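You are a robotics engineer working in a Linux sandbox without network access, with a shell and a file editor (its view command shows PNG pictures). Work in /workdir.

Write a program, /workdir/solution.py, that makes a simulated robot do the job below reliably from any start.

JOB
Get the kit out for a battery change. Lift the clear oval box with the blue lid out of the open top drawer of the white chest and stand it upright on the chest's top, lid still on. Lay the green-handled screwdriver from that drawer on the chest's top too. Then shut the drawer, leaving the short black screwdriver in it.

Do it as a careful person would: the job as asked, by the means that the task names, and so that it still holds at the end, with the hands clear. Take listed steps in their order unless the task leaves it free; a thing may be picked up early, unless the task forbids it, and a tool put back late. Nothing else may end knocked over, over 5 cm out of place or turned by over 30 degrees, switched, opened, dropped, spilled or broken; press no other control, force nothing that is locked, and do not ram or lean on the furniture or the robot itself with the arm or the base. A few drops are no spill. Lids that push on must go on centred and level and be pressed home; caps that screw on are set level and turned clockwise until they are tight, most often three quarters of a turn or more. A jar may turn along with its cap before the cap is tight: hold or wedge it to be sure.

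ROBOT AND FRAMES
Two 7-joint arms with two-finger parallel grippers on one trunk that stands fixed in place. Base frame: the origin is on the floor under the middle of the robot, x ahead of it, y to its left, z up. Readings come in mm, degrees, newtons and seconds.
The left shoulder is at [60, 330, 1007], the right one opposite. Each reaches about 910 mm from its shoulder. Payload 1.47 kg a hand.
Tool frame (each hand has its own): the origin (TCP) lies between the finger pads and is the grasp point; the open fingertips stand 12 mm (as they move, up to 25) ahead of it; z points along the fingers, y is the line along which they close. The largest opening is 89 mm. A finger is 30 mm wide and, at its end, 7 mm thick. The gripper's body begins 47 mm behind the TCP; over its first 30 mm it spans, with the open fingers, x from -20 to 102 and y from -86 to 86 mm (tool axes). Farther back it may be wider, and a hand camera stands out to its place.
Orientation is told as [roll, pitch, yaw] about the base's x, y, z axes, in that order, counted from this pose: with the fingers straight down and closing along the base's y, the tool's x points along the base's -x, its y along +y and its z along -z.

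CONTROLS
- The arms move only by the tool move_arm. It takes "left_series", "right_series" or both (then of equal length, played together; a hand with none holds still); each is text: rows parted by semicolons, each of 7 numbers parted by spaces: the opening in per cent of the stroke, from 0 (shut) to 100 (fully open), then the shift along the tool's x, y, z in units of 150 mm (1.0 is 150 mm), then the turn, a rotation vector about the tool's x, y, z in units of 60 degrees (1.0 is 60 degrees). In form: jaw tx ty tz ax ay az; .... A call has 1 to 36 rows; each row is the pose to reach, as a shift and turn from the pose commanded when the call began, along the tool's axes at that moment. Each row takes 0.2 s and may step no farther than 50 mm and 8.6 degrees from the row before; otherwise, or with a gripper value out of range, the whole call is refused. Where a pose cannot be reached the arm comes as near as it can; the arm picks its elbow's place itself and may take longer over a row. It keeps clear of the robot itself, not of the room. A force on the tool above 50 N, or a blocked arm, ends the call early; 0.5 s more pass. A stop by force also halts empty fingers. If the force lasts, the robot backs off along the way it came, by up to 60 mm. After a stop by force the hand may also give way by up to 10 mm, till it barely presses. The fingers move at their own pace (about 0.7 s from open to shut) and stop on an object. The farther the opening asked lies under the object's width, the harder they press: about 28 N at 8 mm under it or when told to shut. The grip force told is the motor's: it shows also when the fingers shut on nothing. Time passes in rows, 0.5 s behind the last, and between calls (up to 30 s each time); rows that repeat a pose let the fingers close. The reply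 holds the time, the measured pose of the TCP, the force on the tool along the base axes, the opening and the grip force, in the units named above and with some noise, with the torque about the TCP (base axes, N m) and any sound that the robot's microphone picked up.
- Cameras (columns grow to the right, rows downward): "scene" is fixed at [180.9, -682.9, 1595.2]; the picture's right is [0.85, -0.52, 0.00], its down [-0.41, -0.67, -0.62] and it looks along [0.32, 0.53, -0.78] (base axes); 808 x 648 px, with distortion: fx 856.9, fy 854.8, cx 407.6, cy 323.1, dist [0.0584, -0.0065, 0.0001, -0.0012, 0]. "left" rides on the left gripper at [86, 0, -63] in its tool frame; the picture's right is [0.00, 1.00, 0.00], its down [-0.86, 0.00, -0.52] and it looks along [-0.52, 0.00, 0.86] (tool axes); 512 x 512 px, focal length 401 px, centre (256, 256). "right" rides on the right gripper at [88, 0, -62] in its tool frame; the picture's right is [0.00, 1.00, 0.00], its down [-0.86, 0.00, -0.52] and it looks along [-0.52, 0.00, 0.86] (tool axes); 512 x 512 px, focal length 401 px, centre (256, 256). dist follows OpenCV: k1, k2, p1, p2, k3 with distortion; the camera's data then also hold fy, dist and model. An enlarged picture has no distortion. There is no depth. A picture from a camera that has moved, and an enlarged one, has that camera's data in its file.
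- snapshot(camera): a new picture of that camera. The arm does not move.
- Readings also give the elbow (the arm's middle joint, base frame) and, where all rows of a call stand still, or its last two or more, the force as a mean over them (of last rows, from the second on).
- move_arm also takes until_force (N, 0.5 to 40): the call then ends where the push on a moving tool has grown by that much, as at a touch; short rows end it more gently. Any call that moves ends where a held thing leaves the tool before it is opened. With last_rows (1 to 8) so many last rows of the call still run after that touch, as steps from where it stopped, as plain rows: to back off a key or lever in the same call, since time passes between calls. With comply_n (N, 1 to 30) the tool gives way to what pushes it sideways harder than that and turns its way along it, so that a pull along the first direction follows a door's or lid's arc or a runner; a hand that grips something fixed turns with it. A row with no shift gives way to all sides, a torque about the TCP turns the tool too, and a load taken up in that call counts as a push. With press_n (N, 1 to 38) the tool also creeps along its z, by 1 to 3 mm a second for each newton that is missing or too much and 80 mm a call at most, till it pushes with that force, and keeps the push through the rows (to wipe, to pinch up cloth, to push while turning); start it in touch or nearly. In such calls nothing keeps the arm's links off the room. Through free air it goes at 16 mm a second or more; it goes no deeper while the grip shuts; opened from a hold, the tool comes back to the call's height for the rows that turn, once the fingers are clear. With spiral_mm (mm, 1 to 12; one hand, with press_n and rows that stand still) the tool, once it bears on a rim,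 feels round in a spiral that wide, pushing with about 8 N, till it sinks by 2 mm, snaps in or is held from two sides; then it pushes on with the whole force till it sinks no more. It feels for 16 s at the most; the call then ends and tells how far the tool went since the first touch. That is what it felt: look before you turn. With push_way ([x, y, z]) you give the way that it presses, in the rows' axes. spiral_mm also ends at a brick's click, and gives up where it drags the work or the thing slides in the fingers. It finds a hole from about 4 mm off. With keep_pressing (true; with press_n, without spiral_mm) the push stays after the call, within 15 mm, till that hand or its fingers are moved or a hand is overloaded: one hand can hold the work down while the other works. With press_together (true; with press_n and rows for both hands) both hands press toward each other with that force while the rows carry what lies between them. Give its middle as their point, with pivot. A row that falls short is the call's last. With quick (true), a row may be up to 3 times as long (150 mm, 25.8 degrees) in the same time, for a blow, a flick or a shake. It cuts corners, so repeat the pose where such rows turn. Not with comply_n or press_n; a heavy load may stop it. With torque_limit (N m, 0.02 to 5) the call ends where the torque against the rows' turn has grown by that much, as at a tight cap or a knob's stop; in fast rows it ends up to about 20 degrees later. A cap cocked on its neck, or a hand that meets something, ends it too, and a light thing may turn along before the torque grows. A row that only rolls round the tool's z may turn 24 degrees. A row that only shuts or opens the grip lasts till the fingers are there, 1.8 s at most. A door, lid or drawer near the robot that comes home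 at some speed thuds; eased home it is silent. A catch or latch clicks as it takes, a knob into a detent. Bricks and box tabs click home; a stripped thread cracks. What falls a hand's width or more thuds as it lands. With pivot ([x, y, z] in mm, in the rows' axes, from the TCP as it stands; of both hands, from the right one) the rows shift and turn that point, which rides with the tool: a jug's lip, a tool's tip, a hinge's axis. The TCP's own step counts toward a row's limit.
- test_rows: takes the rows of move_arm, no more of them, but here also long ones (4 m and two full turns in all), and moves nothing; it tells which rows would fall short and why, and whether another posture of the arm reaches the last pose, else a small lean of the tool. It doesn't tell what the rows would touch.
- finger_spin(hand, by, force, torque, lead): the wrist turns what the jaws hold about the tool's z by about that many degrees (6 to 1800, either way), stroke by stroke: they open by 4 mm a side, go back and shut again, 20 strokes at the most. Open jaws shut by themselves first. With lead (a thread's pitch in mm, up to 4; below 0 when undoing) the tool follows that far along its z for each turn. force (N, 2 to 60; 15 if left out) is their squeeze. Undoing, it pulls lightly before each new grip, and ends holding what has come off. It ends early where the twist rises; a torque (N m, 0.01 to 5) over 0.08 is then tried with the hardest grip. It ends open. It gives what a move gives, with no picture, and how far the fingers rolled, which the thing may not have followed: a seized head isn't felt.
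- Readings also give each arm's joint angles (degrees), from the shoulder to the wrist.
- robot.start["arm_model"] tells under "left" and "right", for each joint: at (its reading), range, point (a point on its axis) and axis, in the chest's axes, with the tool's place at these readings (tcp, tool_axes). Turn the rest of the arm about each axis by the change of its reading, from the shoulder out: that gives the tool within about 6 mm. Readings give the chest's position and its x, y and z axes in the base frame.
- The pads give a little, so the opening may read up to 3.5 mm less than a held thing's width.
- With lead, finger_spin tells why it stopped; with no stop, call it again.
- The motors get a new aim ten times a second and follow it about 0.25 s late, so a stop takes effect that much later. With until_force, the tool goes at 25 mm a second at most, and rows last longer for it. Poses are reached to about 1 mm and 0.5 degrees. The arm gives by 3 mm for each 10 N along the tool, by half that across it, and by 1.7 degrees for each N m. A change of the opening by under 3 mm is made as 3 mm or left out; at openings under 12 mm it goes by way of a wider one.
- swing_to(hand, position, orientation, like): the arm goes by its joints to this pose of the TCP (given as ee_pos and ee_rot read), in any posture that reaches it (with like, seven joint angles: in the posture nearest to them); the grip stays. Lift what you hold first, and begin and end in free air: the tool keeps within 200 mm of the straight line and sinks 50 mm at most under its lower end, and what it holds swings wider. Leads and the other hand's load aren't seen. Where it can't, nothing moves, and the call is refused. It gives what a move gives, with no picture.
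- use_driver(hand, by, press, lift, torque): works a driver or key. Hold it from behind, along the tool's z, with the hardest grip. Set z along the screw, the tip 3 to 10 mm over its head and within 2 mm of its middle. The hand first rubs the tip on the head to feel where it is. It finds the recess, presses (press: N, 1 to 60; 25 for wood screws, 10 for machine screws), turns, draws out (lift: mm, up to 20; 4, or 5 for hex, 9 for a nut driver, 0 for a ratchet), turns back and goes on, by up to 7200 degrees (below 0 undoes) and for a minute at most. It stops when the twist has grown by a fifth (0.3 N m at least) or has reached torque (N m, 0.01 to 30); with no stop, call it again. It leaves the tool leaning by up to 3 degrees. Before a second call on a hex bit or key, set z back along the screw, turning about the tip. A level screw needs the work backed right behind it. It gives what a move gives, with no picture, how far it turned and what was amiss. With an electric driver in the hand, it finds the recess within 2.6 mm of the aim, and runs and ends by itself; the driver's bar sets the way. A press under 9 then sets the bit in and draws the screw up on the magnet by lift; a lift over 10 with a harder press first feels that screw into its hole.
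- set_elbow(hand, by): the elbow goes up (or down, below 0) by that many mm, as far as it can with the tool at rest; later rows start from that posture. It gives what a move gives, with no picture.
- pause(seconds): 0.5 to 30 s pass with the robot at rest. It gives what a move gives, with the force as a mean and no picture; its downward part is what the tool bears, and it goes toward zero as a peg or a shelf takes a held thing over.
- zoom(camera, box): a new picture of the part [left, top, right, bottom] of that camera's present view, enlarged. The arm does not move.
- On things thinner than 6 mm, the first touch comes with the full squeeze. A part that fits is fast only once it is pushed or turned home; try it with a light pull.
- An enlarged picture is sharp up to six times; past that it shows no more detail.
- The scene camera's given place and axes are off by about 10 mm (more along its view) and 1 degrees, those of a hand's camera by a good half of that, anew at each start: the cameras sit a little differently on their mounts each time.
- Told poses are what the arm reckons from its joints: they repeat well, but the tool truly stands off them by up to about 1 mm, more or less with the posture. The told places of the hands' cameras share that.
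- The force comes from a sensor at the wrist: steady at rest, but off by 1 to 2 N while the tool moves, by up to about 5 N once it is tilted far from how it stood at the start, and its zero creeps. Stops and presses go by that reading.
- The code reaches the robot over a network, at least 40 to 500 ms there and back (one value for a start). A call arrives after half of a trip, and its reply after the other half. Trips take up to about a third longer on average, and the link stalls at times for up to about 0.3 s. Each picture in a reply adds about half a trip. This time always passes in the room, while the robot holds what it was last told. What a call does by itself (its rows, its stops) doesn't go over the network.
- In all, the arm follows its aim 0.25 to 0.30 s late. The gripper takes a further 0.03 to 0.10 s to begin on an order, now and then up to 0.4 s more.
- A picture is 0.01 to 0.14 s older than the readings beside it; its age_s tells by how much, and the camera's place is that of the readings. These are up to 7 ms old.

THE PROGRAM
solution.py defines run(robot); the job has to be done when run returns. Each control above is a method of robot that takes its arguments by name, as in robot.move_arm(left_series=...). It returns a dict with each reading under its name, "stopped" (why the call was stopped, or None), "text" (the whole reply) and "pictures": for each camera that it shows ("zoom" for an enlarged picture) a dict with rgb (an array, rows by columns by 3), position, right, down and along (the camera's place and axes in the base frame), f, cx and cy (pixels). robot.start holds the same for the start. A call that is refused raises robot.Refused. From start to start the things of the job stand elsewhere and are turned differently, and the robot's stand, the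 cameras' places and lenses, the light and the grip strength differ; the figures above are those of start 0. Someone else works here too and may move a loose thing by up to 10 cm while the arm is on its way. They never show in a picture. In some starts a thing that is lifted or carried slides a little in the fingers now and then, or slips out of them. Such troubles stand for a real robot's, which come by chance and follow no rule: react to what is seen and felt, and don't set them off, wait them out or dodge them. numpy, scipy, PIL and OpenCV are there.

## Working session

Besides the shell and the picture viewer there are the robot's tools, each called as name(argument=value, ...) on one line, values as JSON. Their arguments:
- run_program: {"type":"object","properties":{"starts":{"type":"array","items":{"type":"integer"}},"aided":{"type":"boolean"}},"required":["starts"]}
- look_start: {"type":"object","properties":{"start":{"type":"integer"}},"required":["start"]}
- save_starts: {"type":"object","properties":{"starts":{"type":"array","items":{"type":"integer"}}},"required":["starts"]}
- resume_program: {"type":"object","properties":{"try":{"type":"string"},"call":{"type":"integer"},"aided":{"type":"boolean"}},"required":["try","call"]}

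Start 0 reads:
t: 0.0
left_ee_pos: [342.2, 190.6, 873.1]
left_ee_rot: [0.0, -0.1, 0.0]
left_wrist_force: [0.0, 0.0, 0.0]
left_wrist_torque: [0.0, 0.0, 0.0]
left_gripper_width: 88.9
left_gripper_force: 0.1
left_joint angles: [45.5, -23.8, -19.6, 155.6, -10.7, 47.5, -145.4]
left_elbow: [21.0, 395.0, 1294.9]
right_ee_pos: [362.0, -148.0, 896.3]
right_ee_rot: [-0.1, 0.1, 0.2]
right_wrist_force: [0.0, 0.0, 0.0]
right_wrist_torque: [0.0, 0.0, 0.0]
right_gripper_width: 88.9
right_gripper_force: 0.1
right_joint angles: [51.9, -18.2, -20.4, 146.7, -8.1, 50.8, -142.6]
right_elbow: [46.8, -376.0, 1301.1]
chest position: [-0.1, 0.1, 1006.9]
chest axes: [[1.0, 0.0002, 0.0], [-0.0002, 1.0, 0.0], [0.0, 0.0, 1.0]]
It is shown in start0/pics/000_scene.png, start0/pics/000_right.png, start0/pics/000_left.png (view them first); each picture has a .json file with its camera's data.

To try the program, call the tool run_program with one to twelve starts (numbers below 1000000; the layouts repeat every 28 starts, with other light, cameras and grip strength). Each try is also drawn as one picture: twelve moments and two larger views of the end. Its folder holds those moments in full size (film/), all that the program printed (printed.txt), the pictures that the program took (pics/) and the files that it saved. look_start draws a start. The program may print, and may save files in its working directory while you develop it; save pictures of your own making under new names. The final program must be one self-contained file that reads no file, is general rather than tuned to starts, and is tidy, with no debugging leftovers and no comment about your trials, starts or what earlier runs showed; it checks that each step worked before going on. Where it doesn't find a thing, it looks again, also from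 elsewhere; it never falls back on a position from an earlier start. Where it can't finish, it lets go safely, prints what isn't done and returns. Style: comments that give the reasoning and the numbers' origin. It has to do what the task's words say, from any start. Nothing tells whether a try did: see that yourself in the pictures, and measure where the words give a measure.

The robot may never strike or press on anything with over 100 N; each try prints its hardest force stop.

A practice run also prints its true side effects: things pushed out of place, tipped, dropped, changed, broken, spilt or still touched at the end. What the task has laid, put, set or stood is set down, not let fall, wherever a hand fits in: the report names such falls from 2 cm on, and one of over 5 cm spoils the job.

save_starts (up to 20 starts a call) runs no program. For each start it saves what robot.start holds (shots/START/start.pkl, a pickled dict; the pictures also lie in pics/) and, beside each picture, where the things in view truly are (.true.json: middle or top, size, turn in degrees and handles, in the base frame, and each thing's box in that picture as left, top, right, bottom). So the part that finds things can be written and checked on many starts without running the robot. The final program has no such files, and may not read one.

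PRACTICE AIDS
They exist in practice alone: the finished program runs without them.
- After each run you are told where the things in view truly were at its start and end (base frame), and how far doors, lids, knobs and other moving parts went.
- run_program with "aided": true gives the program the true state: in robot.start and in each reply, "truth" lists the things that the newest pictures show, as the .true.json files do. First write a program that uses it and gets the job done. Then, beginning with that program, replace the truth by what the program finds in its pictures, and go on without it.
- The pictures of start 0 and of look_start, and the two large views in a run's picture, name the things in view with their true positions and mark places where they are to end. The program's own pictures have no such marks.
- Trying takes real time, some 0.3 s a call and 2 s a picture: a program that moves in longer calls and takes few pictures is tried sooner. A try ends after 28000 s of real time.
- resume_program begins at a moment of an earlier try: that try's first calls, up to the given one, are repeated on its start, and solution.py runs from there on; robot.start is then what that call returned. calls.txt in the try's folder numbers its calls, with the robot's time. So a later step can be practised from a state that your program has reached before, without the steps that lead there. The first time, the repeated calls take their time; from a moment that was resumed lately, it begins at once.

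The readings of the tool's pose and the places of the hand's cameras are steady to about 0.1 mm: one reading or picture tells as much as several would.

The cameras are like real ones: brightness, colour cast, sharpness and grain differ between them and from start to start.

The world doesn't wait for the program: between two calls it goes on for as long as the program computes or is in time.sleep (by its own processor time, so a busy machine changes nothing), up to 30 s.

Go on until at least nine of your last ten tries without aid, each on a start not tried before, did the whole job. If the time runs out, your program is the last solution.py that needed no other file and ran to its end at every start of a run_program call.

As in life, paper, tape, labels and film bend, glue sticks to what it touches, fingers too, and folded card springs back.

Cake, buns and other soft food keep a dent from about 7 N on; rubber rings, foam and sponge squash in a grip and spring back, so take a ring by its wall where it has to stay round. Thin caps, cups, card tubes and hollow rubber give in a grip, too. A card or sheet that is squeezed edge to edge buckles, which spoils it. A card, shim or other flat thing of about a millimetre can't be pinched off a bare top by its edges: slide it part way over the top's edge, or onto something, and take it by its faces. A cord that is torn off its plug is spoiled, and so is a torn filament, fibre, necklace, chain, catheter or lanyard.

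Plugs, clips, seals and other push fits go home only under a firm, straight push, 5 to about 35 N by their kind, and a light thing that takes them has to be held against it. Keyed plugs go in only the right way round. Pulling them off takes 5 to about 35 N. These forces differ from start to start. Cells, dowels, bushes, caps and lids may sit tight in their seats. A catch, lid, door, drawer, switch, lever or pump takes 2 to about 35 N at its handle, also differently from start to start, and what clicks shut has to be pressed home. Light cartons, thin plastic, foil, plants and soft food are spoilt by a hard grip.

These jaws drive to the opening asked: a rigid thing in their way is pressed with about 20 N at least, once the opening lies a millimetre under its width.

```bash
cd /workdir; ls -laR . | head -50; cat start0/pics/*.json; nproc; free -g; python3 -c "import cv2, scipy, numpy, sys; print(cv2.__version__, scipy.__version__, numpy.__version__, sys.version)"
```

```text
.:
total 16
drwxr-xr-x  4 agent agent 4096 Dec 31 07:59 .
drwxr-xr-x 22 root  root  4096 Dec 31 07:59 ..
drwxr-xr-x  2 agent agent 4096 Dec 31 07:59 pics
drwxr-xr-x  3 agent agent 4096 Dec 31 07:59 start0

./pics:
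total 8
drwxr-xr-x 2 agent agent 4096 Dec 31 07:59 .
drwxr-xr-x 4 agent agent 4096 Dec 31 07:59 ..

./start0:
total 12
drwxr-xr-x 3 agent agent 4096 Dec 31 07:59 .
drwxr-xr-x 4 agent agent 4096 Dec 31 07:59 ..
drwxr-xr-x 2 agent agent 4096 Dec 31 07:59 pics

./start0/pics:
total 1260
drwxr-xr-x 2 agent agent   4096 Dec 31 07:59 .
drwxr-xr-x 3 agent agent   4096 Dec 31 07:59 ..
-rw-r--r-- 1 agent agent    191 Jan  1  1970 000_left.json
-rw-r--r-- 1 agent agent 353238 Jan  1  1970 000_left.png
-rw-r--r-- 1 agent agent    192 Jan  1  1970 000_right.json
-rw-r--r-- 1 agent agent 388382 Jan  1  1970 000_right.png
-rw-r--r-- 1 agent agent    276 Jan  1  1970 000_scene.json
-rw-r--r-- 1 agent agent 521170 Jan  1  1970 000_scene.png
{"position": [257.7, 189.8, 935.7], "right": [0.0009, 1.0, -0.0014], "down": [0.8557, -0.0, 0.5175], "along": [0.5175, -0.0017, -0.8557], "f": 401.0, "cx": 256.0, "cy": 256.0, "age_s": 0.043}{"position": [275.2, -147.7, 957.9], "right": [-0.0012, 1.0, -0.0026], "down": [0.857, 0.0024, 0.5152], "along": [0.5153, -0.0016, -0.857], "f": 401.0, "cx": 256.0, "cy": 256.0, "age_s": 0.03}{"position": [180.9, -682.9, 1595.2], "right": [0.8537, -0.5208, 0.0], "down": [-0.4083, -0.6692, -0.6209], "along": [0.3234, 0.5301, -0.7839], "f": 856.9, "cx": 407.6, "cy": 323.1, "fy": 854.8, "dist": [0.0584, -0.0065, 0.0001, -0.0012, 0], "model": "radial", "age_s": 0.025}2
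               total        used        free      shared  buff/cache   available
Mem:               3           0           3           0           0           3
Swap:              0           0           0
4.12.0 1.16.1 2.3.5 3.13.15 (main, Aug  5 2026, 12:25:43) [GCC 15.3.0]
```

View /workdir/start0/pics/000_scene.png

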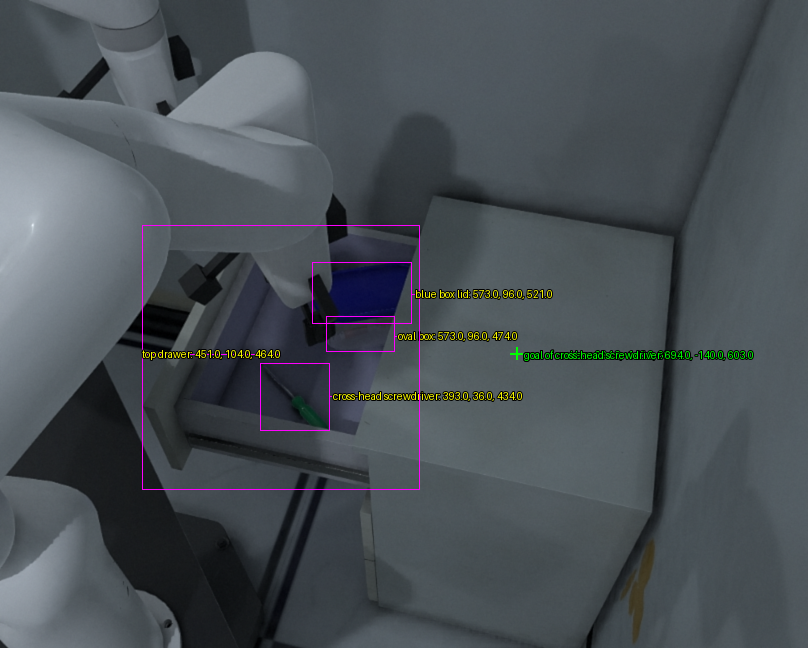

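View /workdir/start0/pics/000_right.png

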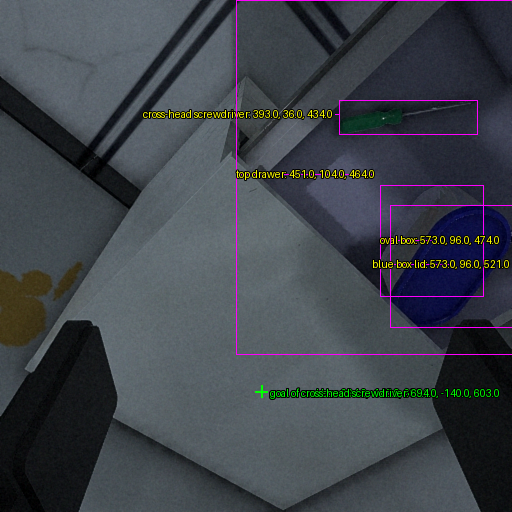

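View /workdir/start0/pics/000_left.png

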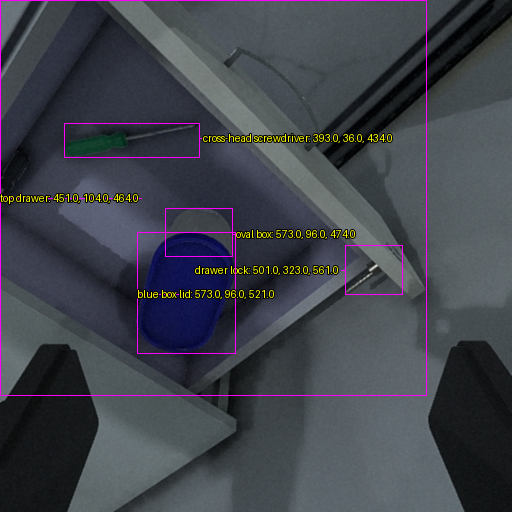

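save_starts(starts=[0,1,2,3,4,5,6,7,8,9,10,11,12,13,14,15])

```text
shots/0: start.pkl, pics/000_scene.true.json, pics/000_right.true.json, pics/000_left.true.json
shots/1: start.pkl, pics/000_scene.true.json, pics/000_right.true.json, pics/000_left.true.json
shots/2: start.pkl, pics/000_scene.true.json, pics/000_right.true.json, pics/000_left.true.json
shots/3: start.pkl, pics/000_scene.true.json, pics/000_right.true.json, pics/000_left.true.json
shots/4: start.pkl, pics/000_scene.true.json, pics/000_right.true.json, pics/000_left.true.json
shots/5: start.pkl, pics/000_scene.true.json, pics/000_right.true.json, pics/000_left.true.json
shots/6: start.pkl, pics/000_scene.true.json, pics/000_right.true.json, pics/000_left.true.json
shots/7: start.pkl, pics/000_scene.true.json, pics/000_right.true.json, pics/000_left.true.json
shots/8: start.pkl, pics/000_scene.true.json, pics/000_right.true.json, pics/000_left.true.json
shots/9: start.pkl, pics/000_scene.true.json, pics/000_right.true.json, pics/000_left.true.json
shots/10: start.pkl, pics/000_scene.true.json, pics/000_right.true.json, pics/000_left.true.json
shots/11: start.pkl, pics/000_scene.true.json, pics/000_right.true.json, pics/000_left.true.json
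shots/12: start.pkl, pics/000_scene.true.json, pics/000_right.true.json, pics/000_left.true.json
shots/13: start.pkl, pics/000_scene.true.json, pics/000_right.true.json, pics/000_left.true.json
shots/14: start.pkl, pics/000_scene.true.json, pics/000_right.true.json, pics/000_left.true.json
shots/15: start.pkl, pics/000_scene.true.json, pics/000_right.true.json, pics/000_left.true.json
```

```bash
cd /workdir; ls -R shots/0; for f in shots/0/pics/*.true.json; do echo $f; cat $f; echo; done; python3 -c "
import pickle
d=pickle.load(open('shots/0/start.pkl','rb'))
for k,v in d.items():
    if k=='pictures':
        for c,p in v.items(): print(c,{a:(b if a!='rgb' else b.shape) for a,b in p.items()})
    else: print(k,repr(v))
"
```

```text
shots/0:
pics
start.pkl

shots/0/pics:
000_left.json
000_left.png
000_left.true.json
000_right.json
000_right.png
000_right.true.json
000_scene.json
000_scene.png
000_scene.true.json
shots/0/pics/000_left.true.json
{"time_s": 0.0, "things": [{"name": "oval box", "centre": [573.0, 96.0, 474.0], "size": [179.0, 96.0, 98.0], "yaw": 160.0, "tilt": 0, "foot_top_z": [425.0, 523.0], "box": [165, 208, 232, 256]}, {"name": "drawer chest top", "top": [694.0, -140.0, 603.0], "size": [420.0, 320.0], "yaw": -135.0}, {"name": "cross-head screwdriver", "centre": [393.0, 36.0, 434.0], "size": [170.0, 18.0, 18.0], "yaw": 100.0, "tilt": 0, "foot_top_z": [425.0, 443.0], "box": [64, 123, 199, 157]}, {"name": "top drawer", "centre": [451.0, 104.0, 464.0], "handles": [[325.0, 226.0, 492.0]], "moves": "slides", "axis": [-0.71, 0.71, 0.0], "now": 300.0, "shut_open": [0.0, 300.0], "box": [0, 0, 426, 395]}, {"name": "drawer lock", "centre": [501.0, 323.0, 561.0], "moves": "turns", "axis": [0.71, -0.71, 0.0], "pivot": [483.0, 340.0, 561.0], "now": -0.0, "shut_open":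 [0.0, 90.0], "box": [345, 245, 402, 294]}, {"name": "blue box lid", "centre": [573.0, 96.0, 521.0], "size": [186.0, 103.0, 11.0], "yaw": 160.0, "tilt": 0, "foot_top_z": [516.0, 527.0], "box": [137, 232, 235, 353]}]}
shots/0/pics/000_right.true.json
{"time_s": 0.0, "things": [{"name": "oval box", "centre": [573.0, 96.0, 474.0], "size": [179.0, 96.0, 98.0], "yaw": 160.0, "tilt": 0, "foot_top_z": [425.0, 523.0], "box": [380, 185, 483, 296]}, {"name": "drawer chest top", "top": [694.0, -140.0, 603.0], "size": [420.0, 320.0], "yaw": -135.0}, {"name": "cross-head screwdriver", "centre": [393.0, 36.0, 434.0], "size": [170.0, 18.0, 18.0], "yaw": 100.0, "tilt": 0, "foot_top_z": [425.0, 443.0], "box": [339, 100, 477, 134]}, {"name": "top drawer", "centre": [451.0, 104.0, 464.0], "handles": [[325.0, 226.0, 492.0]], "moves": "slides", "axis": [-0.71, 0.71, 0.0], "now": 300.0, "shut_open": [0.0, 300.0], "box": [236, 0, 512, 354]}, {"name": "drawer lock", "centre": [501.0, 323.0, 561.0], "moves": "turns", "axis": [0.71, -0.71, 0.0], "pivot": [483.0, 340.0, 561.0], "now": -0.0, "shut_open": [0.0, 90.0]}, {"name": "blue box lid", "centre": [573.0, 96.0, 521.0], "size": [186.0, 103.0, 11.0], "yaw": 160.0, "tilt": 0, "foot_top_z": [516.0, 527.0], "box": [390, 205, 512, 327]}]}
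shots/0/pics/000_scene.true.json
{"time_s": 0.0, "things": [{"name": "oval box", "centre": [573.0, 96.0, 474.0], "size": [179.0, 96.0, 98.0], "yaw": 160.0, "tilt": 0, "foot_top_z": [425.0, 523.0], "box": [326, 316, 394, 351]}, {"name": "drawer chest top", "top": [694.0, -140.0, 603.0], "size": [420.0, 320.0], "yaw": -135.0}, {"name": "cross-head screwdriver", "centre": [393.0, 36.0, 434.0], "size": [170.0, 18.0, 18.0], "yaw": 100.0, "tilt": 0, "foot_top_z": [425.0, 443.0], "box": [260, 363, 329, 430]}, {"name": "top drawer", "centre": [451.0, 104.0, 464.0], "handles": [[325.0, 226.0, 492.0]], "moves": "slides", "axis": [-0.71, 0.71, 0.0], "now": 300.0, "shut_open": [0.0, 300.0], "box": [142, 225, 419, 489]}, {"name": "drawer lock", "centre": [501.0, 323.0, 561.0], "moves": "turns", "axis": [0.71, -0.71, 0.0], "pivot": [483.0, 340.0, 561.0], "now": -0.0, "shut_open": [0.0, 90.0]}, {"name": "blue box lid", "centre": [573.0, 96.0, 521.0], "size": [186.0, 103.0, 11.0], "yaw": 160.0, "tilt": 0, "foot_top_z": [516.0, 527.0], "box": [312, 262, 411, 323]}]}
stopped None
text 't: 0.0\nleft_ee_pos: [342.2, 190.6, 873.1]\nleft_ee_rot: [0.0, -0.1, 0.0]\nleft_wrist_force: [0.0, 0.0, 0.0]\nleft_wrist_torque: [0.0, 0.0, 0.0]\nleft_gripper_width: 88.9\nleft_gripper_force: 0.1\nleft_joint angles: [45.5, -23.8, -19.6, 155.6, -10.7, 47.5, -145.4]\nleft_elbow: [21.0, 395.0, 1294.9]\nright_ee_pos: [362.0, -148.0, 896.3]\nright_ee_rot: [-0.1, 0.1, 0.2]\nright_wrist_force: [0.0, 0.0, 0.0]\nright_wrist_torque: [0.0, 0.0, 0.0]\nright_gripper_width: 88.9\nright_gripper_force: 0.1\nright_joint angles: [51.9, -18.2, -20.4, 146.7, -8.1, 50.8, -142.6]\nright_elbow: [46.8, -376.0, 1301.1]\nchest position: [-0.1, 0.1, 1006.9]\nchest axes: [[1.0, 0.0002, 0.0], [-0.0002, 1.0, 0.0], [0.0, 0.0, 1.0]]'
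t 0.0
left_ee_pos [342.2, 190.6, 873.1]
left_ee_rot [0.0, -0.1, 0.0]
left_wrist_force [0.0, 0.0, 0.0]
left_wrist_torque [0.0, 0.0, 0.0]
left_gripper_width 88.9
left_gripper_force 0.1
left_joint angles [45.5, -23.8, -19.6, 155.6, -10.7, 47.5, -145.4]
left_elbow [21.0, 395.0, 1294.9]
right_ee_pos [362.0, -148.0, 896.3]
right_ee_rot [-0.1, 0.1, 0.2]
right_wrist_force [0.0, 0.0, 0.0]
right_wrist_torque [0.0, 0.0, 0.0]
right_gripper_width 88.9
right_gripper_force 0.1
right_joint angles [51.9, -18.2, -20.4, 146.7, -8.1, 50.8, -142.6]
right_elbow [46.8, -376.0, 1301.1]
chest position [-0.1, 0.1, 1006.9]
chest axes [[1.0, 0.0002, 0.0], [-0.0002, 1.0, 0.0], [0.0, 0.0, 1.0]]
scene {'position': array([ 180.9, -682.9, 1595.2]), 'right': array([ 0.8537, -0.5208,  0.    ]), 'down': array([-0.4083, -0.6692, -0.6209]), 'along': array([ 0.3234,  0.5301, -0.7839]), 'f': 856.9, 'cx': 407.6, 'cy': 323.1, 'fy': 854.8, 'dist': array([ 0.0584, -0.0065,  0.0001, -0.0012,  0.    ]), 'model': 'radial', 'age_s': 0.025, 'rgb': (648, 808, 3)}
right {'position': array([ 275.2, -147.7,  957.9]), 'right': array([-0.0012,  1.    , -0.0026]), 'down': array([0.857 , 0.0024, 0.5152]), 'along': array([ 0.5153, -0.0016, -0.857 ]), 'f': 401.0, 'cx': 256.0, 'cy': 256.0, 'age_s': 0.03, 'rgb': (512, 512, 3)}
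left {'position': array([257.7, 189.8, 935.7]), 'right': array([ 9.0e-04,  1.0e+00, -1.4e-03]), 'down': array([ 0.8557, -0.    ,  0.5175]), 'along': array([ 0.5175, -0.0017, -0.8557]), 'f': 401.0, 'cx': 256.0, 'cy': 256.0, 'age_s': 0.043, 'rgb': (512, 512, 3)}
arm_model {'left': {'at': [45.48, -23.84, -19.65, 155.57, -10.66, 47.46, -145.36], 'range': [[-175.0, 175.0], [-116.0, 118.0], [-175.0, 175.0], [-3.0, 181.0], [-175.0, 175.0], [-95.0, 178.0], [-175.0, 175.0]], 'point': [[60.0, 330.0, 0.0], [60.0, 330.0, 0.0], [-23.0, 414.4, 268.0], [21.3, 394.6, 288.0], [279.6, 233.6, 112.8], [279.6, 233.6, 112.8], [342.2, 190.4, 15.9]], 'axis': [[0.0, 0.0, -1.0], [0.713, 0.7011, 0.0], [0.2834, -0.2882, -0.9147], [0.4559, 0.8796, -0.1359], [-0.6069, 0.419, 0.6754], [0.5685, 0.8227, 0.0005], [-0.0011, 0.0001, 1.0]], 'slides': [False, False, False, False, False, False, False], 'tcp': [342.4, 190.4, -133.9], 'tool_axes': [[-1.0, 0.0, -0.0011], [0.0, 1.0, -0.0001], [0.0011, -0.0001, -1.0]]}, 'right': {'at': [51.91, -18.18, -20.42, 146.66, -8.1, 50.83, -142.56], 'range': [[-175.0, 175.0], [-116.0, 118.0], [-175.0, 175.0], [-3.0, 181.0], [-175.0, 175.0], [-95.0, 178.0], [-175.0, 175.0]], 'point': [[60.0, -330.0, 0.0], [60.0, -330.0, 0.0], [3.6, -401.9, 278.4], [46.9, -376.4, 293.7], [302.1, -193.8, 136.3], [302.1, -193.8, 136.3], [362.2, -147.6, 39.1]], 'axis': [[0.0, 0.0, 1.0], [-0.787, 0.6169, 0.0], [-0.1925, -0.2455, 0.9501], [-0.5331, 0.839, 0.1088], [0.6135, 0.472, -0.6331], [-0.6099, 0.7925, -0.0002], [-0.0014, -0.0013, -1.0]], 'slides': [False, False, False, False, False, False, False], 'tcp': [362.0, -147.8, -110.7], 'tool_axes': [[-1.0, -0.0025, 0.0014], [-0.0025, 1.0, -0.0013], [-0.0014, -0.0013, -1.0]]}}
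```

```bash
cd /workdir; cat > tools.py <<'E'
import pickle, json, glob, numpy as np, cv2
from PIL import Image
def load(s): return pickle.load(open(f'shots/{s}/start.pkl','rb'))
def truth(s):
    T={}
    for f in glob.glob(f'shots/{s}/pics/*.true.json'):
        for t in json.load(open(f))['things']: T[t['name']]=t
    return T
E
python3 -c "
from tools import *
for s in range(16):
    T=truth(s); d=load(s)
    print('---',s, d['left_ee_pos'], d['left_ee_rot'], d['right_ee_pos'],d['right_ee_rot'], d['chest position'], d['pictures']['scene']['position'])
    for n,t in sorted(T.items()):
        print('   ',{k:v for k,v in t.items() if k not in ('box',)})
"
python3 -c "
from tools import *
for g in range(4):
    rows=[]
    for s in range(4*g,4*g+4):
        p=load(s)['pictures']
        sc=cv2.resize(p['scene']['rgb'],(638,512))
        rows.append(np.hstack([sc,p['right']['rgb'],p['left']['rgb']]))
    Image.fromarray(np.vstack(rows)).save(f'pics/ov{g}.png')
"
```

```text
--- 0 [342.2, 190.6, 873.1] [0.0, -0.1, 0.0] [362.0, -148.0, 896.3] [-0.1, 0.1, 0.2] [-0.1, 0.1, 1006.9] [ 180.9 -682.9 1595.2]
    {'name': 'blue box lid', 'centre': [573.0, 96.0, 521.0], 'size': [186.0, 103.0, 11.0], 'yaw': 160.0, 'tilt': 0, 'foot_top_z': [516.0, 527.0]}
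    {'name': 'cross-head screwdriver', 'centre': [393.0, 36.0, 434.0], 'size': [170.0, 18.0, 18.0], 'yaw': 100.0, 'tilt': 0, 'foot_top_z': [425.0, 443.0]}
    {'name': 'drawer chest top', 'top': [694.0, -140.0, 603.0], 'size': [420.0, 320.0], 'yaw': -135.0}
    {'name': 'drawer lock', 'centre': [501.0, 323.0, 561.0], 'moves': 'turns', 'axis': [0.71, -0.71, 0.0], 'pivot': [483.0, 340.0, 561.0], 'now': -0.0, 'shut_open': [0.0, 90.0]}
    {'name': 'oval box', 'centre': [573.0, 96.0, 474.0], 'size': [179.0, 96.0, 98.0], 'yaw': 160.0, 'tilt': 0, 'foot_top_z': [425.0, 523.0]}
    {'name': 'top drawer', 'centre': [451.0, 104.0, 464.0], 'handles': [[325.0, 226.0, 492.0]], 'moves': 'slides', 'axis': [-0.71, 0.71, 0.0], 'now': 300.0, 'shut_open': [0.0, 300.0]}
--- 1 [607.5, 198.8, 822.7] [0.0, 0.0, 0.0] [344.9, -185.5, 904.2] [0.0, 0.0, 0.0] [0.0, -0.0, 1007.0] [  76.4 -842.6 1413. ]
    {'name': 'blue box lid', 'centre': [547.0, 109.0, 521.0], 'size': [186.0, 103.0, 11.0], 'yaw': -117.0, 'tilt': 0, 'foot_top_z': [516.0, 527.0]}
    {'name': 'cross-head screwdriver', 'centre': [435.0, -2.0, 434.0], 'size': [170.0, 18.0, 18.0], 'yaw': 137.0, 'tilt': 0, 'foot_top_z': [425.0, 443.0]}
    {'name': 'drawer chest top', 'top': [729.0, -176.0, 603.0], 'size': [420.0, 320.0], 'yaw': -135.0}
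    {'name': 'drawer lock', 'centre': [536.0, 287.0, 561.0], 'moves': 'turns', 'axis': [0.71, -0.71, 0.0], 'pivot': [518.0, 304.0, 561.0], 'now': -0.0, 'shut_open': [0.0, 90.0]}
    {'name': 'oval box', 'centre': [547.0, 109.0, 474.0], 'size': [179.0, 96.0, 98.0], 'yaw': -117.0, 'tilt': 0, 'foot_top_z': [425.0, 523.0]}
    {'name': 'top drawer', 'centre': [486.0, 68.0, 464.0], 'handles': [[360.0, 191.0, 492.0]], 'moves': 'slides', 'axis': [-0.71, 0.71, 0.0], 'now': 300.0, 'shut_open': [0.0, 300.0]}
    {'name': 'zinc-carbon battery', 'centre': [542.0, 72.0, 435.0], 'size': [50.0, 14.0, 14.0], 'yaw': -109.0, 'tilt': 0, 'foot_top_z': [428.0, 442.0]}
--- 2 [562.6, 306.9, 838.1] [0.0, 0.0, 0.0] [589.4, -249.9, 837.8] [0.0, 0.1, 0.2] [0.0, 0.2, 1007.3] [ 134.2 -604.4 1068.8]
    {'name': 'blue box lid', 'centre': [648.0, 125.0, 521.0], 'size': [186.0, 103.0, 11.0], 'yaw': 113.0, 'tilt': 0, 'foot_top_z': [516.0, 527.0]}
    {'name': 'cross-head screwdriver', 'centre': [499.0, 10.0, 434.0], 'size': [170.0, 18.0, 18.0], 'yaw': 39.0, 'tilt': 0, 'foot_top_z': [425.0, 443.0]}
    {'name': 'drawer chest top', 'top': [765.0, -140.0, 603.0], 'size': [420.0, 320.0], 'yaw': -135.0}
    {'name': 'drawer lock', 'centre': [571.0, 323.0, 561.0], 'moves': 'turns', 'axis': [0.71, -0.71, 0.0], 'pivot': [553.0, 340.0, 561.0], 'now': -0.0, 'shut_open': [0.0, 90.0]}
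    {'name': 'oval box', 'centre': [648.0, 125.0, 474.0], 'size': [179.0, 96.0, 98.0], 'yaw': 113.0, 'tilt': 0, 'foot_top_z': [425.0, 523.0]}
    {'name': 'top drawer', 'centre': [522.0, 104.0, 464.0], 'handles': [[396.0, 226.0, 492.0]], 'moves': 'slides', 'axis': [-0.71, 0.71, 0.0], 'now': 300.0, 'shut_open': [0.0, 300.0]}
    {'name': 'zinc-carbon battery', 'centre': [624.0, 153.0, 435.0], 'size': [50.0, 14.0, 14.0], 'yaw': 121.0, 'tilt': 0, 'foot_top_z': [428.0, 442.0]}
--- 3 [574.8, 283.6, 872.8] [0.0, 0.0, 0.0] [365.9, -138.7, 830.6] [0.0, 0.0, 0.1] [0.2, 0.0, 1006.9] [  65.4 -752.5 1475.4]
    {'name': 'blue box lid', 'centre': [649.0, 129.0, 521.0], 'size': [186.0, 103.0, 11.0], 'yaw': -36.0, 'tilt': 0, 'foot_top_z': [516.0, 527.0]}
    {'name': 'cross-head screwdriver', 'centre': [541.0, 64.0, 434.0], 'size': [170.0, 18.0, 18.0], 'yaw': 112.0, 'tilt': 0, 'foot_top_z': [425.0, 443.0]}
    {'name': 'drawer chest top', 'top': [800.0, -176.0, 603.0], 'size': [420.0, 320.0], 'yaw': -135.0}
    {'name': 'drawer lock', 'centre': [607.0, 288.0, 561.0], 'moves': 'turns', 'axis': [0.71, -0.71, 0.0], 'pivot': [589.0, 305.0, 561.0], 'now': -0.0, 'shut_open': [0.0, 90.0]}
    {'name': 'oval box', 'centre': [649.0, 129.0, 474.0], 'size': [179.0, 96.0, 98.0], 'yaw': -36.0, 'tilt': 0, 'foot_top_z': [425.0, 523.0]}
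    {'name': 'top drawer', 'centre': [557.0, 68.0, 464.0], 'handles': [[431.0, 191.0, 492.0]], 'moves': 'slides', 'axis': [-0.71, 0.71, 0.0], 'now': 300.0, 'shut_open': [0.0, 300.0]}
--- 4 [548.0, 198.6, 902.5] [0.0, 0.0, 0.1] [537.3, -289.8, 916.0] [0.0, 0.0, 0.0] [0.1, 0.1, 1007.2] [ 201.2  498.2 1131.3]
    {'name': 'blue box lid', 'centre': [581.0, 100.0, 521.0], 'size': [186.0, 103.0, 11.0], 'yaw': -35.0, 'tilt': 0, 'foot_top_z': [516.0, 527.0]}
    {'name': 'cross-head screwdriver', 'centre': [405.0, -31.0, 434.0], 'size': [170.0, 18.0, 18.0], 'yaw': 134.0, 'tilt': 0, 'foot_top_z': [425.0, 443.0]}
    {'name': 'drawer chest top', 'top': [729.0, -176.0, 603.0], 'size': [420.0, 320.0], 'yaw': -135.0}
    {'name': 'drawer lock', 'centre': [536.0, 288.0, 561.0], 'moves': 'turns', 'axis': [0.71, -0.71, 0.0], 'pivot': [518.0, 305.0, 561.0], 'now': -0.0, 'shut_open': [0.0, 90.0]}
    {'name': 'oval box', 'centre': [581.0, 100.0, 474.0], 'size': [179.0, 96.0, 98.0], 'yaw': -35.0, 'tilt': 0, 'foot_top_z': [425.0, 523.0]}
    {'name': 'top drawer', 'centre': [486.0, 68.0, 464.0], 'handles': [[360.0, 191.0, 492.0]], 'moves': 'slides', 'axis': [-0.71, 0.71, 0.0], 'now': 300.0, 'shut_open': [0.0, 300.0]}
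--- 5 [373.2, 273.3, 822.7] [0.0, -0.1, -0.1] [530.0, -121.8, 876.7] [0.0, 0.0, 0.0] [-0.0, 0.1, 1006.9] [  95.9 -715.8 1467.9]
    {'name': 'blue box lid', 'centre': [577.0, 198.0, 521.0], 'size': [186.0, 103.0, 11.0], 'yaw': -36.0, 'tilt': 0, 'foot_top_z': [516.0, 527.0]}
    {'name': 'cross-head screwdriver', 'centre': [527.0, 89.0, 434.0], 'size': [170.0, 18.0, 18.0], 'yaw': 148.0, 'tilt': 0, 'foot_top_z': [425.0, 443.0]}
    {'name': 'drawer chest top', 'top': [729.0, -105.0, 603.0], 'size': [420.0, 320.0], 'yaw': -135.0}
    {'name': 'drawer lock', 'centre': [536.0, 358.0, 561.0], 'moves': 'turns', 'axis': [0.71, -0.71, 0.0], 'pivot': [518.0, 375.0, 561.0], 'now': -0.0, 'shut_open': [0.0, 90.0]}
    {'name': 'oval box', 'centre': [577.0, 198.0, 474.0], 'size': [179.0, 96.0, 98.0], 'yaw': -36.0, 'tilt': 0, 'foot_top_z': [425.0, 523.0]}
    {'name': 'top drawer', 'centre': [486.0, 139.0, 464.0], 'handles': [[360.0, 261.0, 492.0]], 'moves': 'slides', 'axis': [-0.71, 0.71, 0.0], 'now': 300.0, 'shut_open': [0.0, 300.0]}
    {'name': 'zinc-carbon battery', 'centre': [543.0, 203.0, 435.0], 'size': [50.0, 14.0, 14.0], 'yaw': -33.0, 'tilt': 0, 'foot_top_z': [428.0, 442.0]}
--- 6 [558.9, 313.2, 851.2] [0.0, 0.0, 0.0] [372.3, -121.2, 878.9] [0.0, 0.0, 0.0] [0.1, -0.0, 1007.0] [  51.1 -682.  1531.6]
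    {'name': 'blue box lid', 'centre': [632.0, 132.0, 521.0], 'size': [186.0, 103.0, 11.0], 'yaw': 129.0, 'tilt': 0, 'foot_top_z': [516.0, 527.0]}
    {'name': 'cross-head screwdriver', 'centre': [482.0, 40.0, 434.0], 'size': [170.0, 18.0, 18.0], 'yaw': -169.0, 'tilt': 0, 'foot_top_z': [425.0, 443.0]}
    {'name': 'drawer chest top', 'top': [800.0, -176.0, 603.0], 'size': [420.0, 320.0], 'yaw': -135.0}
    {'name': 'drawer lock', 'centre': [607.0, 288.0, 561.0], 'moves': 'turns', 'axis': [0.71, -0.71, 0.0], 'pivot': [589.0, 305.0, 561.0], 'now': -0.0, 'shut_open': [0.0, 90.0]}
    {'name': 'oval box', 'centre': [632.0, 132.0, 474.0], 'size': [179.0, 96.0, 98.0], 'yaw': 129.0, 'tilt': 0, 'foot_top_z': [425.0, 523.0]}
    {'name': 'top drawer', 'centre': [557.0, 68.0, 464.0], 'handles': [[431.0, 191.0, 492.0]], 'moves': 'slides', 'axis': [-0.71, 0.71, 0.0], 'now': 300.0, 'shut_open': [0.0, 300.0]}
    {'name': 'zinc-carbon battery', 'centre': [601.0, 151.0, 435.0], 'size': [50.0, 14.0, 14.0], 'yaw': 137.0, 'tilt': 0, 'foot_top_z': [428.0, 442.0]}
--- 7 [356.8, 161.0, 838.7] [0.0, 0.0, 0.0] [554.9, -177.7, 839.5] [0.0, 0.0, 0.0] [0.1, -0.1, 1007.0] [ 501.9  181.5 1521.9]
    {'name': 'blue box lid', 'centre': [494.0, 148.0, 521.0], 'size': [186.0, 103.0, 11.0], 'yaw': -138.0, 'tilt': 0, 'foot_top_z': [516.0, 527.0]}
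    {'name': 'cross-head screwdriver', 'centre': [377.0, 7.0, 434.0], 'size': [170.0, 18.0, 18.0], 'yaw': -7.0, 'tilt': 0, 'foot_top_z': [425.0, 443.0]}
    {'name': 'drawer chest top', 'top': [694.0, -140.0, 603.0], 'size': [420.0, 320.0], 'yaw': -135.0}
    {'name': 'drawer lock', 'centre': [501.0, 323.0, 561.0], 'moves': 'turns', 'axis': [0.71, -0.71, 0.0], 'pivot': [483.0, 340.0, 561.0], 'now': -0.0, 'shut_open': [0.0, 90.0]}
    {'name': 'oval box', 'centre': [494.0, 148.0, 474.0], 'size': [179.0, 96.0, 98.0], 'yaw': -138.0, 'tilt': 0, 'foot_top_z': [425.0, 523.0]}
    {'name': 'stubby flat screwdriver', 'centre': [451.0, -129.0, 434.0], 'size': [90.0, 18.0, 18.0], 'yaw': -43.0, 'tilt': 0, 'foot_top_z': [425.0, 443.0]}
    {'name': 'top drawer', 'centre': [451.0, 104.0, 464.0], 'handles': [[325.0, 226.0, 492.0]], 'moves': 'slides', 'axis': [-0.71, 0.71, 0.0], 'now': 300.0, 'shut_open': [0.0, 300.0]}
--- 8 [589.1, 252.4, 843.5] [0.0, 0.0, 0.0] [536.8, -218.4, 825.7] [0.0, 0.0, 0.0] [-0.1, -0.1, 1007.0] [ -97.8 -982.1 1718.4]
    {'name': 'blue box lid', 'centre': [624.0, 174.0, 521.0], 'size': [186.0, 103.0, 11.0], 'yaw': -36.0, 'tilt': 0, 'foot_top_z': [516.0, 527.0]}
    {'name': 'cross-head screwdriver', 'centre': [487.0, 74.0, 434.0], 'size': [170.0, 18.0, 18.0], 'yaw': 87.0, 'tilt': 0, 'foot_top_z': [425.0, 443.0]}
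    {'name': 'drawer chest top', 'top': [765.0, -140.0, 603.0], 'size': [420.0, 320.0], 'yaw': -135.0}
    {'name': 'drawer lock', 'centre': [571.0, 323.0, 561.0], 'moves': 'turns', 'axis': [0.71, -0.71, 0.0], 'pivot': [553.0, 340.0, 561.0], 'now': -0.0, 'shut_open': [0.0, 90.0]}
    {'name': 'oval box', 'centre': [624.0, 174.0, 474.0], 'size': [179.0, 96.0, 98.0], 'yaw': -36.0, 'tilt': 0, 'foot_top_z': [425.0, 523.0]}
    {'name': 'stubby flat screwdriver', 'centre': [578.0, -72.0, 434.0], 'size': [90.0, 18.0, 18.0], 'yaw': -43.0, 'tilt': 0, 'foot_top_z': [425.0, 443.0]}
    {'name': 'top drawer', 'centre': [522.0, 104.0, 464.0], 'handles': [[396.0, 226.0, 492.0]], 'moves': 'slides', 'axis': [-0.71, 0.71, 0.0], 'now': 300.0, 'shut_open': [0.0, 300.0]}
    {'name': 'zinc-carbon battery', 'centre': [590.0, 179.0, 435.0], 'size': [50.0, 14.0, 14.0], 'yaw': -33.0, 'tilt': 0, 'foot_top_z': [428.0, 442.0]}
--- 9 [606.8, 206.5, 840.3] [0.0, 0.0, 0.0] [579.6, -273.8, 830.8] [0.0, 0.0, 0.0] [0.1, 0.1, 1007.0] [ 151.4  502.8 1088.4]
    {'name': 'blue box lid', 'centre': [598.0, 103.0, 521.0], 'size': [186.0, 103.0, 11.0], 'yaw': -35.0, 'tilt': 0, 'foot_top_z': [516.0, 527.0]}
    {'name': 'cross-head screwdriver', 'centre': [496.0, -20.0, 434.0], 'size': [170.0, 18.0, 18.0], 'yaw': -73.0, 'tilt': 0, 'foot_top_z': [425.0, 443.0]}
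    {'name': 'drawer chest top', 'top': [765.0, -211.0, 603.0], 'size': [420.0, 320.0], 'yaw': -135.0}
    {'name': 'drawer lock', 'centre': [572.0, 252.0, 561.0], 'moves': 'turns', 'axis': [0.71, -0.71, 0.0], 'pivot': [553.0, 269.0, 561.0], 'now': -0.0, 'shut_open': [0.0, 90.0]}
    {'name': 'oval box', 'centre': [598.0, 103.0, 474.0], 'size': [179.0, 96.0, 98.0], 'yaw': -35.0, 'tilt': 0, 'foot_top_z': [425.0, 523.0]}
    {'name': 'stubby flat screwdriver', 'centre': [568.0, -153.0, 434.0], 'size': [90.0, 18.0, 18.0], 'yaw': -43.0, 'tilt': 0, 'foot_top_z': [425.0, 443.0]}
    {'name': 'top drawer', 'centre': [522.0, 33.0, 464.0], 'handles': [[396.0, 155.0, 492.0]], 'moves': 'slides', 'axis': [-0.71, 0.71, 0.0], 'now': 300.0, 'shut_open': [0.0, 300.0]}
--- 10 [521.0, 201.6, 810.1] [0.0, 0.0, 0.0] [566.0, -218.6, 863.2] [0.0, 0.0, 0.0] [0.1, 0.0, 1007.0] [ 118.3  604.3 1141.2]
    {'name': 'blue box lid', 'centre': [477.0, 132.0, 521.0], 'size': [186.0, 103.0, 11.0], 'yaw': 129.0, 'tilt': 0, 'foot_top_z': [516.0, 527.0]}
    {'name': 'cross-head screwdriver', 'centre': [358.0, 23.0, 434.0], 'size': [170.0, 18.0, 18.0], 'yaw': -33.0, 'tilt': 0, 'foot_top_z': [425.0, 443.0]}
    {'name': 'drawer chest top', 'top': [694.0, -140.0, 603.0], 'size': [420.0, 320.0], 'yaw': -135.0}
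    {'name': 'drawer lock', 'centre': [501.0, 323.0, 561.0], 'moves': 'turns', 'axis': [0.71, -0.71, 0.0], 'pivot': [483.0, 340.0, 561.0], 'now': -0.0, 'shut_open': [0.0, 90.0]}
    {'name': 'oval box', 'centre': [477.0, 132.0, 474.0], 'size': [179.0, 96.0, 98.0], 'yaw': 129.0, 'tilt': 0, 'foot_top_z': [425.0, 523.0]}
    {'name': 'top drawer', 'centre': [451.0, 104.0, 464.0], 'handles': [[325.0, 226.0, 492.0]], 'moves': 'slides', 'axis': [-0.71, 0.71, 0.0], 'now': 300.0, 'shut_open': [0.0, 300.0]}
--- 11 [514.6, 310.6, 889.9] [0.0, 0.0, 0.0] [571.0, -121.9, 883.8] [-0.1, -0.1, 0.3] [0.1, 0.1, 1006.9] [ 403.3 -543.8 1274.3]
    {'name': 'blue box lid', 'centre': [560.0, 229.0, 521.0], 'size': [186.0, 103.0, 11.0], 'yaw': -59.0, 'tilt': 0, 'foot_top_z': [516.0, 527.0]}
    {'name': 'cross-head screwdriver', 'centre': [449.0, 92.0, 434.0], 'size': [170.0, 18.0, 18.0], 'yaw': -87.0, 'tilt': 0, 'foot_top_z': [425.0, 443.0]}
    {'name': 'drawer chest top', 'top': [729.0, -105.0, 603.0], 'size': [420.0, 320.0], 'yaw': -135.0}
    {'name': 'drawer lock', 'centre': [536.0, 358.0, 561.0], 'moves': 'turns', 'axis': [0.71, -0.71, 0.0], 'pivot': [518.0, 375.0, 561.0], 'now': -0.0, 'shut_open': [0.0, 90.0]}
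    {'name': 'oval box', 'centre': [560.0, 229.0, 474.0], 'size': [179.0, 96.0, 98.0], 'yaw': -59.0, 'tilt': 0, 'foot_top_z': [425.0, 523.0]}
    {'name': 'top drawer', 'centre': [486.0, 139.0, 464.0], 'handles': [[360.0, 261.0, 492.0]], 'moves': 'slides', 'axis': [-0.71, 0.71, 0.0], 'now': 300.0, 'shut_open': [0.0, 300.0]}
--- 12 [547.2, 238.7, 896.0] [0.0, 0.0, 0.0] [506.2, -185.1, 819.6] [0.0, -0.1, 0.0] [0.0, 0.0, 1007.0] [ 164.   560.  1194.8]
    {'name': 'blue box lid', 'centre': [581.0, 137.0, 521.0], 'size': [186.0, 103.0, 11.0], 'yaw': -22.0, 'tilt': 0, 'foot_top_z': [516.0, 527.0]}
    {'name': 'cross-head screwdriver', 'centre': [392.0, 34.0, 434.0], 'size': [170.0, 18.0, 18.0], 'yaw': -43.0, 'tilt': 0, 'foot_top_z': [425.0, 443.0]}
    {'name': 'drawer chest top', 'top': [694.0, -140.0, 603.0], 'size': [420.0, 320.0], 'yaw': -135.0}
    {'name': 'drawer lock', 'centre': [501.0, 323.0, 561.0], 'moves': 'turns', 'axis': [0.71, -0.71, 0.0], 'pivot': [483.0, 340.0, 561.0], 'now': -0.0, 'shut_open': [0.0, 90.0]}
    {'name': 'oval box', 'centre': [581.0, 137.0, 474.0], 'size': [179.0, 96.0, 98.0], 'yaw': -22.0, 'tilt': 0, 'foot_top_z': [425.0, 523.0]}
    {'name': 'stubby flat screwdriver', 'centre': [502.0, -78.0, 434.0], 'size': [90.0, 18.0, 18.0], 'yaw': -43.0, 'tilt': 0, 'foot_top_z': [425.0, 443.0]}
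    {'name': 'top drawer', 'centre': [451.0, 104.0, 464.0], 'handles': [[325.0, 226.0, 492.0]], 'moves': 'slides', 'axis': [-0.71, 0.71, 0.0], 'now': 300.0, 'shut_open': [0.0, 300.0]}
--- 13 [356.7, 160.9, 848.1] [0.0, 0.0, -0.1] [596.7, -271.3, 890.7] [0.0, 0.0, 0.0] [-0.0, 0.0, 1007.0] [-210.9  840.3 1685.8]
    {'name': 'blue box lid', 'centre': [558.0, 131.0, 521.0], 'size': [186.0, 103.0, 11.0], 'yaw': -165.0, 'tilt': 0, 'foot_top_z': [516.0, 527.0]}
    {'name': 'cross-head screwdriver', 'centre': [429.0, -57.0, 434.0], 'size': [170.0, 18.0, 18.0], 'yaw': 127.0, 'tilt': 0, 'foot_top_z': [425.0, 443.0]}
    {'name': 'drawer chest top', 'top': [729.0, -176.0, 603.0], 'size': [420.0, 320.0], 'yaw': -135.0}
    {'name': 'drawer lock', 'centre': [536.0, 288.0, 561.0], 'moves': 'turns', 'axis': [0.71, -0.71, 0.0], 'pivot': [518.0, 305.0, 561.0], 'now': -0.0, 'shut_open': [0.0, 90.0]}
    {'name': 'oval box', 'centre': [558.0, 131.0, 474.0], 'size': [179.0, 96.0, 98.0], 'yaw': -165.0, 'tilt': 0, 'foot_top_z': [425.0, 523.0]}
    {'name': 'top drawer', 'centre': [486.0, 68.0, 464.0], 'handles': [[360.0, 191.0, 492.0]], 'moves': 'slides', 'axis': [-0.71, 0.71, 0.0], 'now': 300.0, 'shut_open': [0.0, 300.0]}
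    {'name': 'zinc-carbon battery', 'centre': [527.0, 110.0, 435.0], 'size': [50.0, 14.0, 14.0], 'yaw': -157.0, 'tilt': 0, 'foot_top_z': [428.0, 442.0]}
--- 14 [544.9, 227.7, 864.7] [0.0, 0.0, 0.0] [518.3, -117.3, 871.1] [0.0, 0.1, 0.1] [-0.1, 0.1, 1007.2] [ 132.1 -606.  1090.6]
    {'name': 'blue box lid', 'centre': [547.0, 168.0, 521.0], 'size': [186.0, 103.0, 11.0], 'yaw': -36.0, 'tilt': 0, 'foot_top_z': [516.0, 527.0]}
    {'name': 'cross-head screwdriver', 'centre': [498.0, 50.0, 434.0], 'size': [170.0, 18.0, 18.0], 'yaw': -25.0, 'tilt': 0, 'foot_top_z': [425.0, 443.0]}
    {'name': 'drawer chest top', 'top': [694.0, -140.0, 603.0], 'size': [420.0, 320.0], 'yaw': -135.0}
    {'name': 'drawer lock', 'centre': [501.0, 323.0, 561.0], 'moves': 'turns', 'axis': [0.71, -0.71, 0.0], 'pivot': [483.0, 340.0, 561.0], 'now': -0.0, 'shut_open': [0.0, 90.0]}
    {'name': 'oval box', 'centre': [547.0, 168.0, 474.0], 'size': [179.0, 96.0, 98.0], 'yaw': -36.0, 'tilt': 0, 'foot_top_z': [425.0, 523.0]}
    {'name': 'stubby flat screwdriver', 'centre': [502.0, -78.0, 434.0], 'size': [90.0, 18.0, 18.0], 'yaw': -43.0, 'tilt': 0, 'foot_top_z': [425.0, 443.0]}
    {'name': 'top drawer', 'centre': [451.0, 104.0, 464.0], 'handles': [[325.0, 226.0, 492.0]], 'moves': 'slides', 'axis': [-0.71, 0.71, 0.0], 'now': 300.0, 'shut_open': [0.0, 300.0]}
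    {'name': 'zinc-carbon battery', 'centre': [583.0, 157.0, 435.0], 'size': [50.0, 14.0, 14.0], 'yaw': -28.0, 'tilt': 0, 'foot_top_z': [428.0, 442.0]}
--- 15 [591.6, 192.6, 816.3] [0.1, 0.0, 0.3] [592.2, -244.7, 839.2] [0.0, 0.0, 0.0] [-0.1, 0.0, 1007.0] [ 637.8 -201.6 1539.9]
    {'name': 'blue box lid', 'centre': [650.0, 130.0, 521.0], 'size': [186.0, 103.0, 11.0], 'yaw': -75.0, 'tilt': 0, 'foot_top_z': [516.0, 527.0]}
    {'name': 'cross-head screwdriver', 'centre': [485.0, 4.0, 434.0], 'size': [170.0, 18.0, 18.0], 'yaw': -45.0, 'tilt': 0, 'foot_top_z': [425.0, 443.0]}
    {'name': 'drawer chest top', 'top': [800.0, -176.0, 603.0], 'size': [420.0, 320.0], 'yaw': -135.0}
    {'name': 'drawer lock', 'centre': [607.0, 288.0, 561.0], 'moves': 'turns', 'axis': [0.71, -0.71, 0.0], 'pivot': [589.0, 305.0, 561.0], 'now': -0.0, 'shut_open': [0.0, 90.0]}
    {'name': 'oval box', 'centre': [650.0, 130.0, 474.0], 'size': [179.0, 96.0, 98.0], 'yaw': -75.0, 'tilt': 0, 'foot_top_z': [425.0, 523.0]}
    {'name': 'stubby flat screwdriver', 'centre': [551.0, -170.0, 434.0], 'size': [90.0, 18.0, 18.0], 'yaw': -43.0, 'tilt': 0, 'foot_top_z': [425.0, 443.0]}
    {'name': 'top drawer', 'centre': [557.0, 68.0, 464.0], 'handles': [[431.0, 191.0, 492.0]], 'moves': 'slides', 'axis': [-0.71, 0.71, 0.0], 'now': 300.0, 'shut_open': [0.0, 300.0]}
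```

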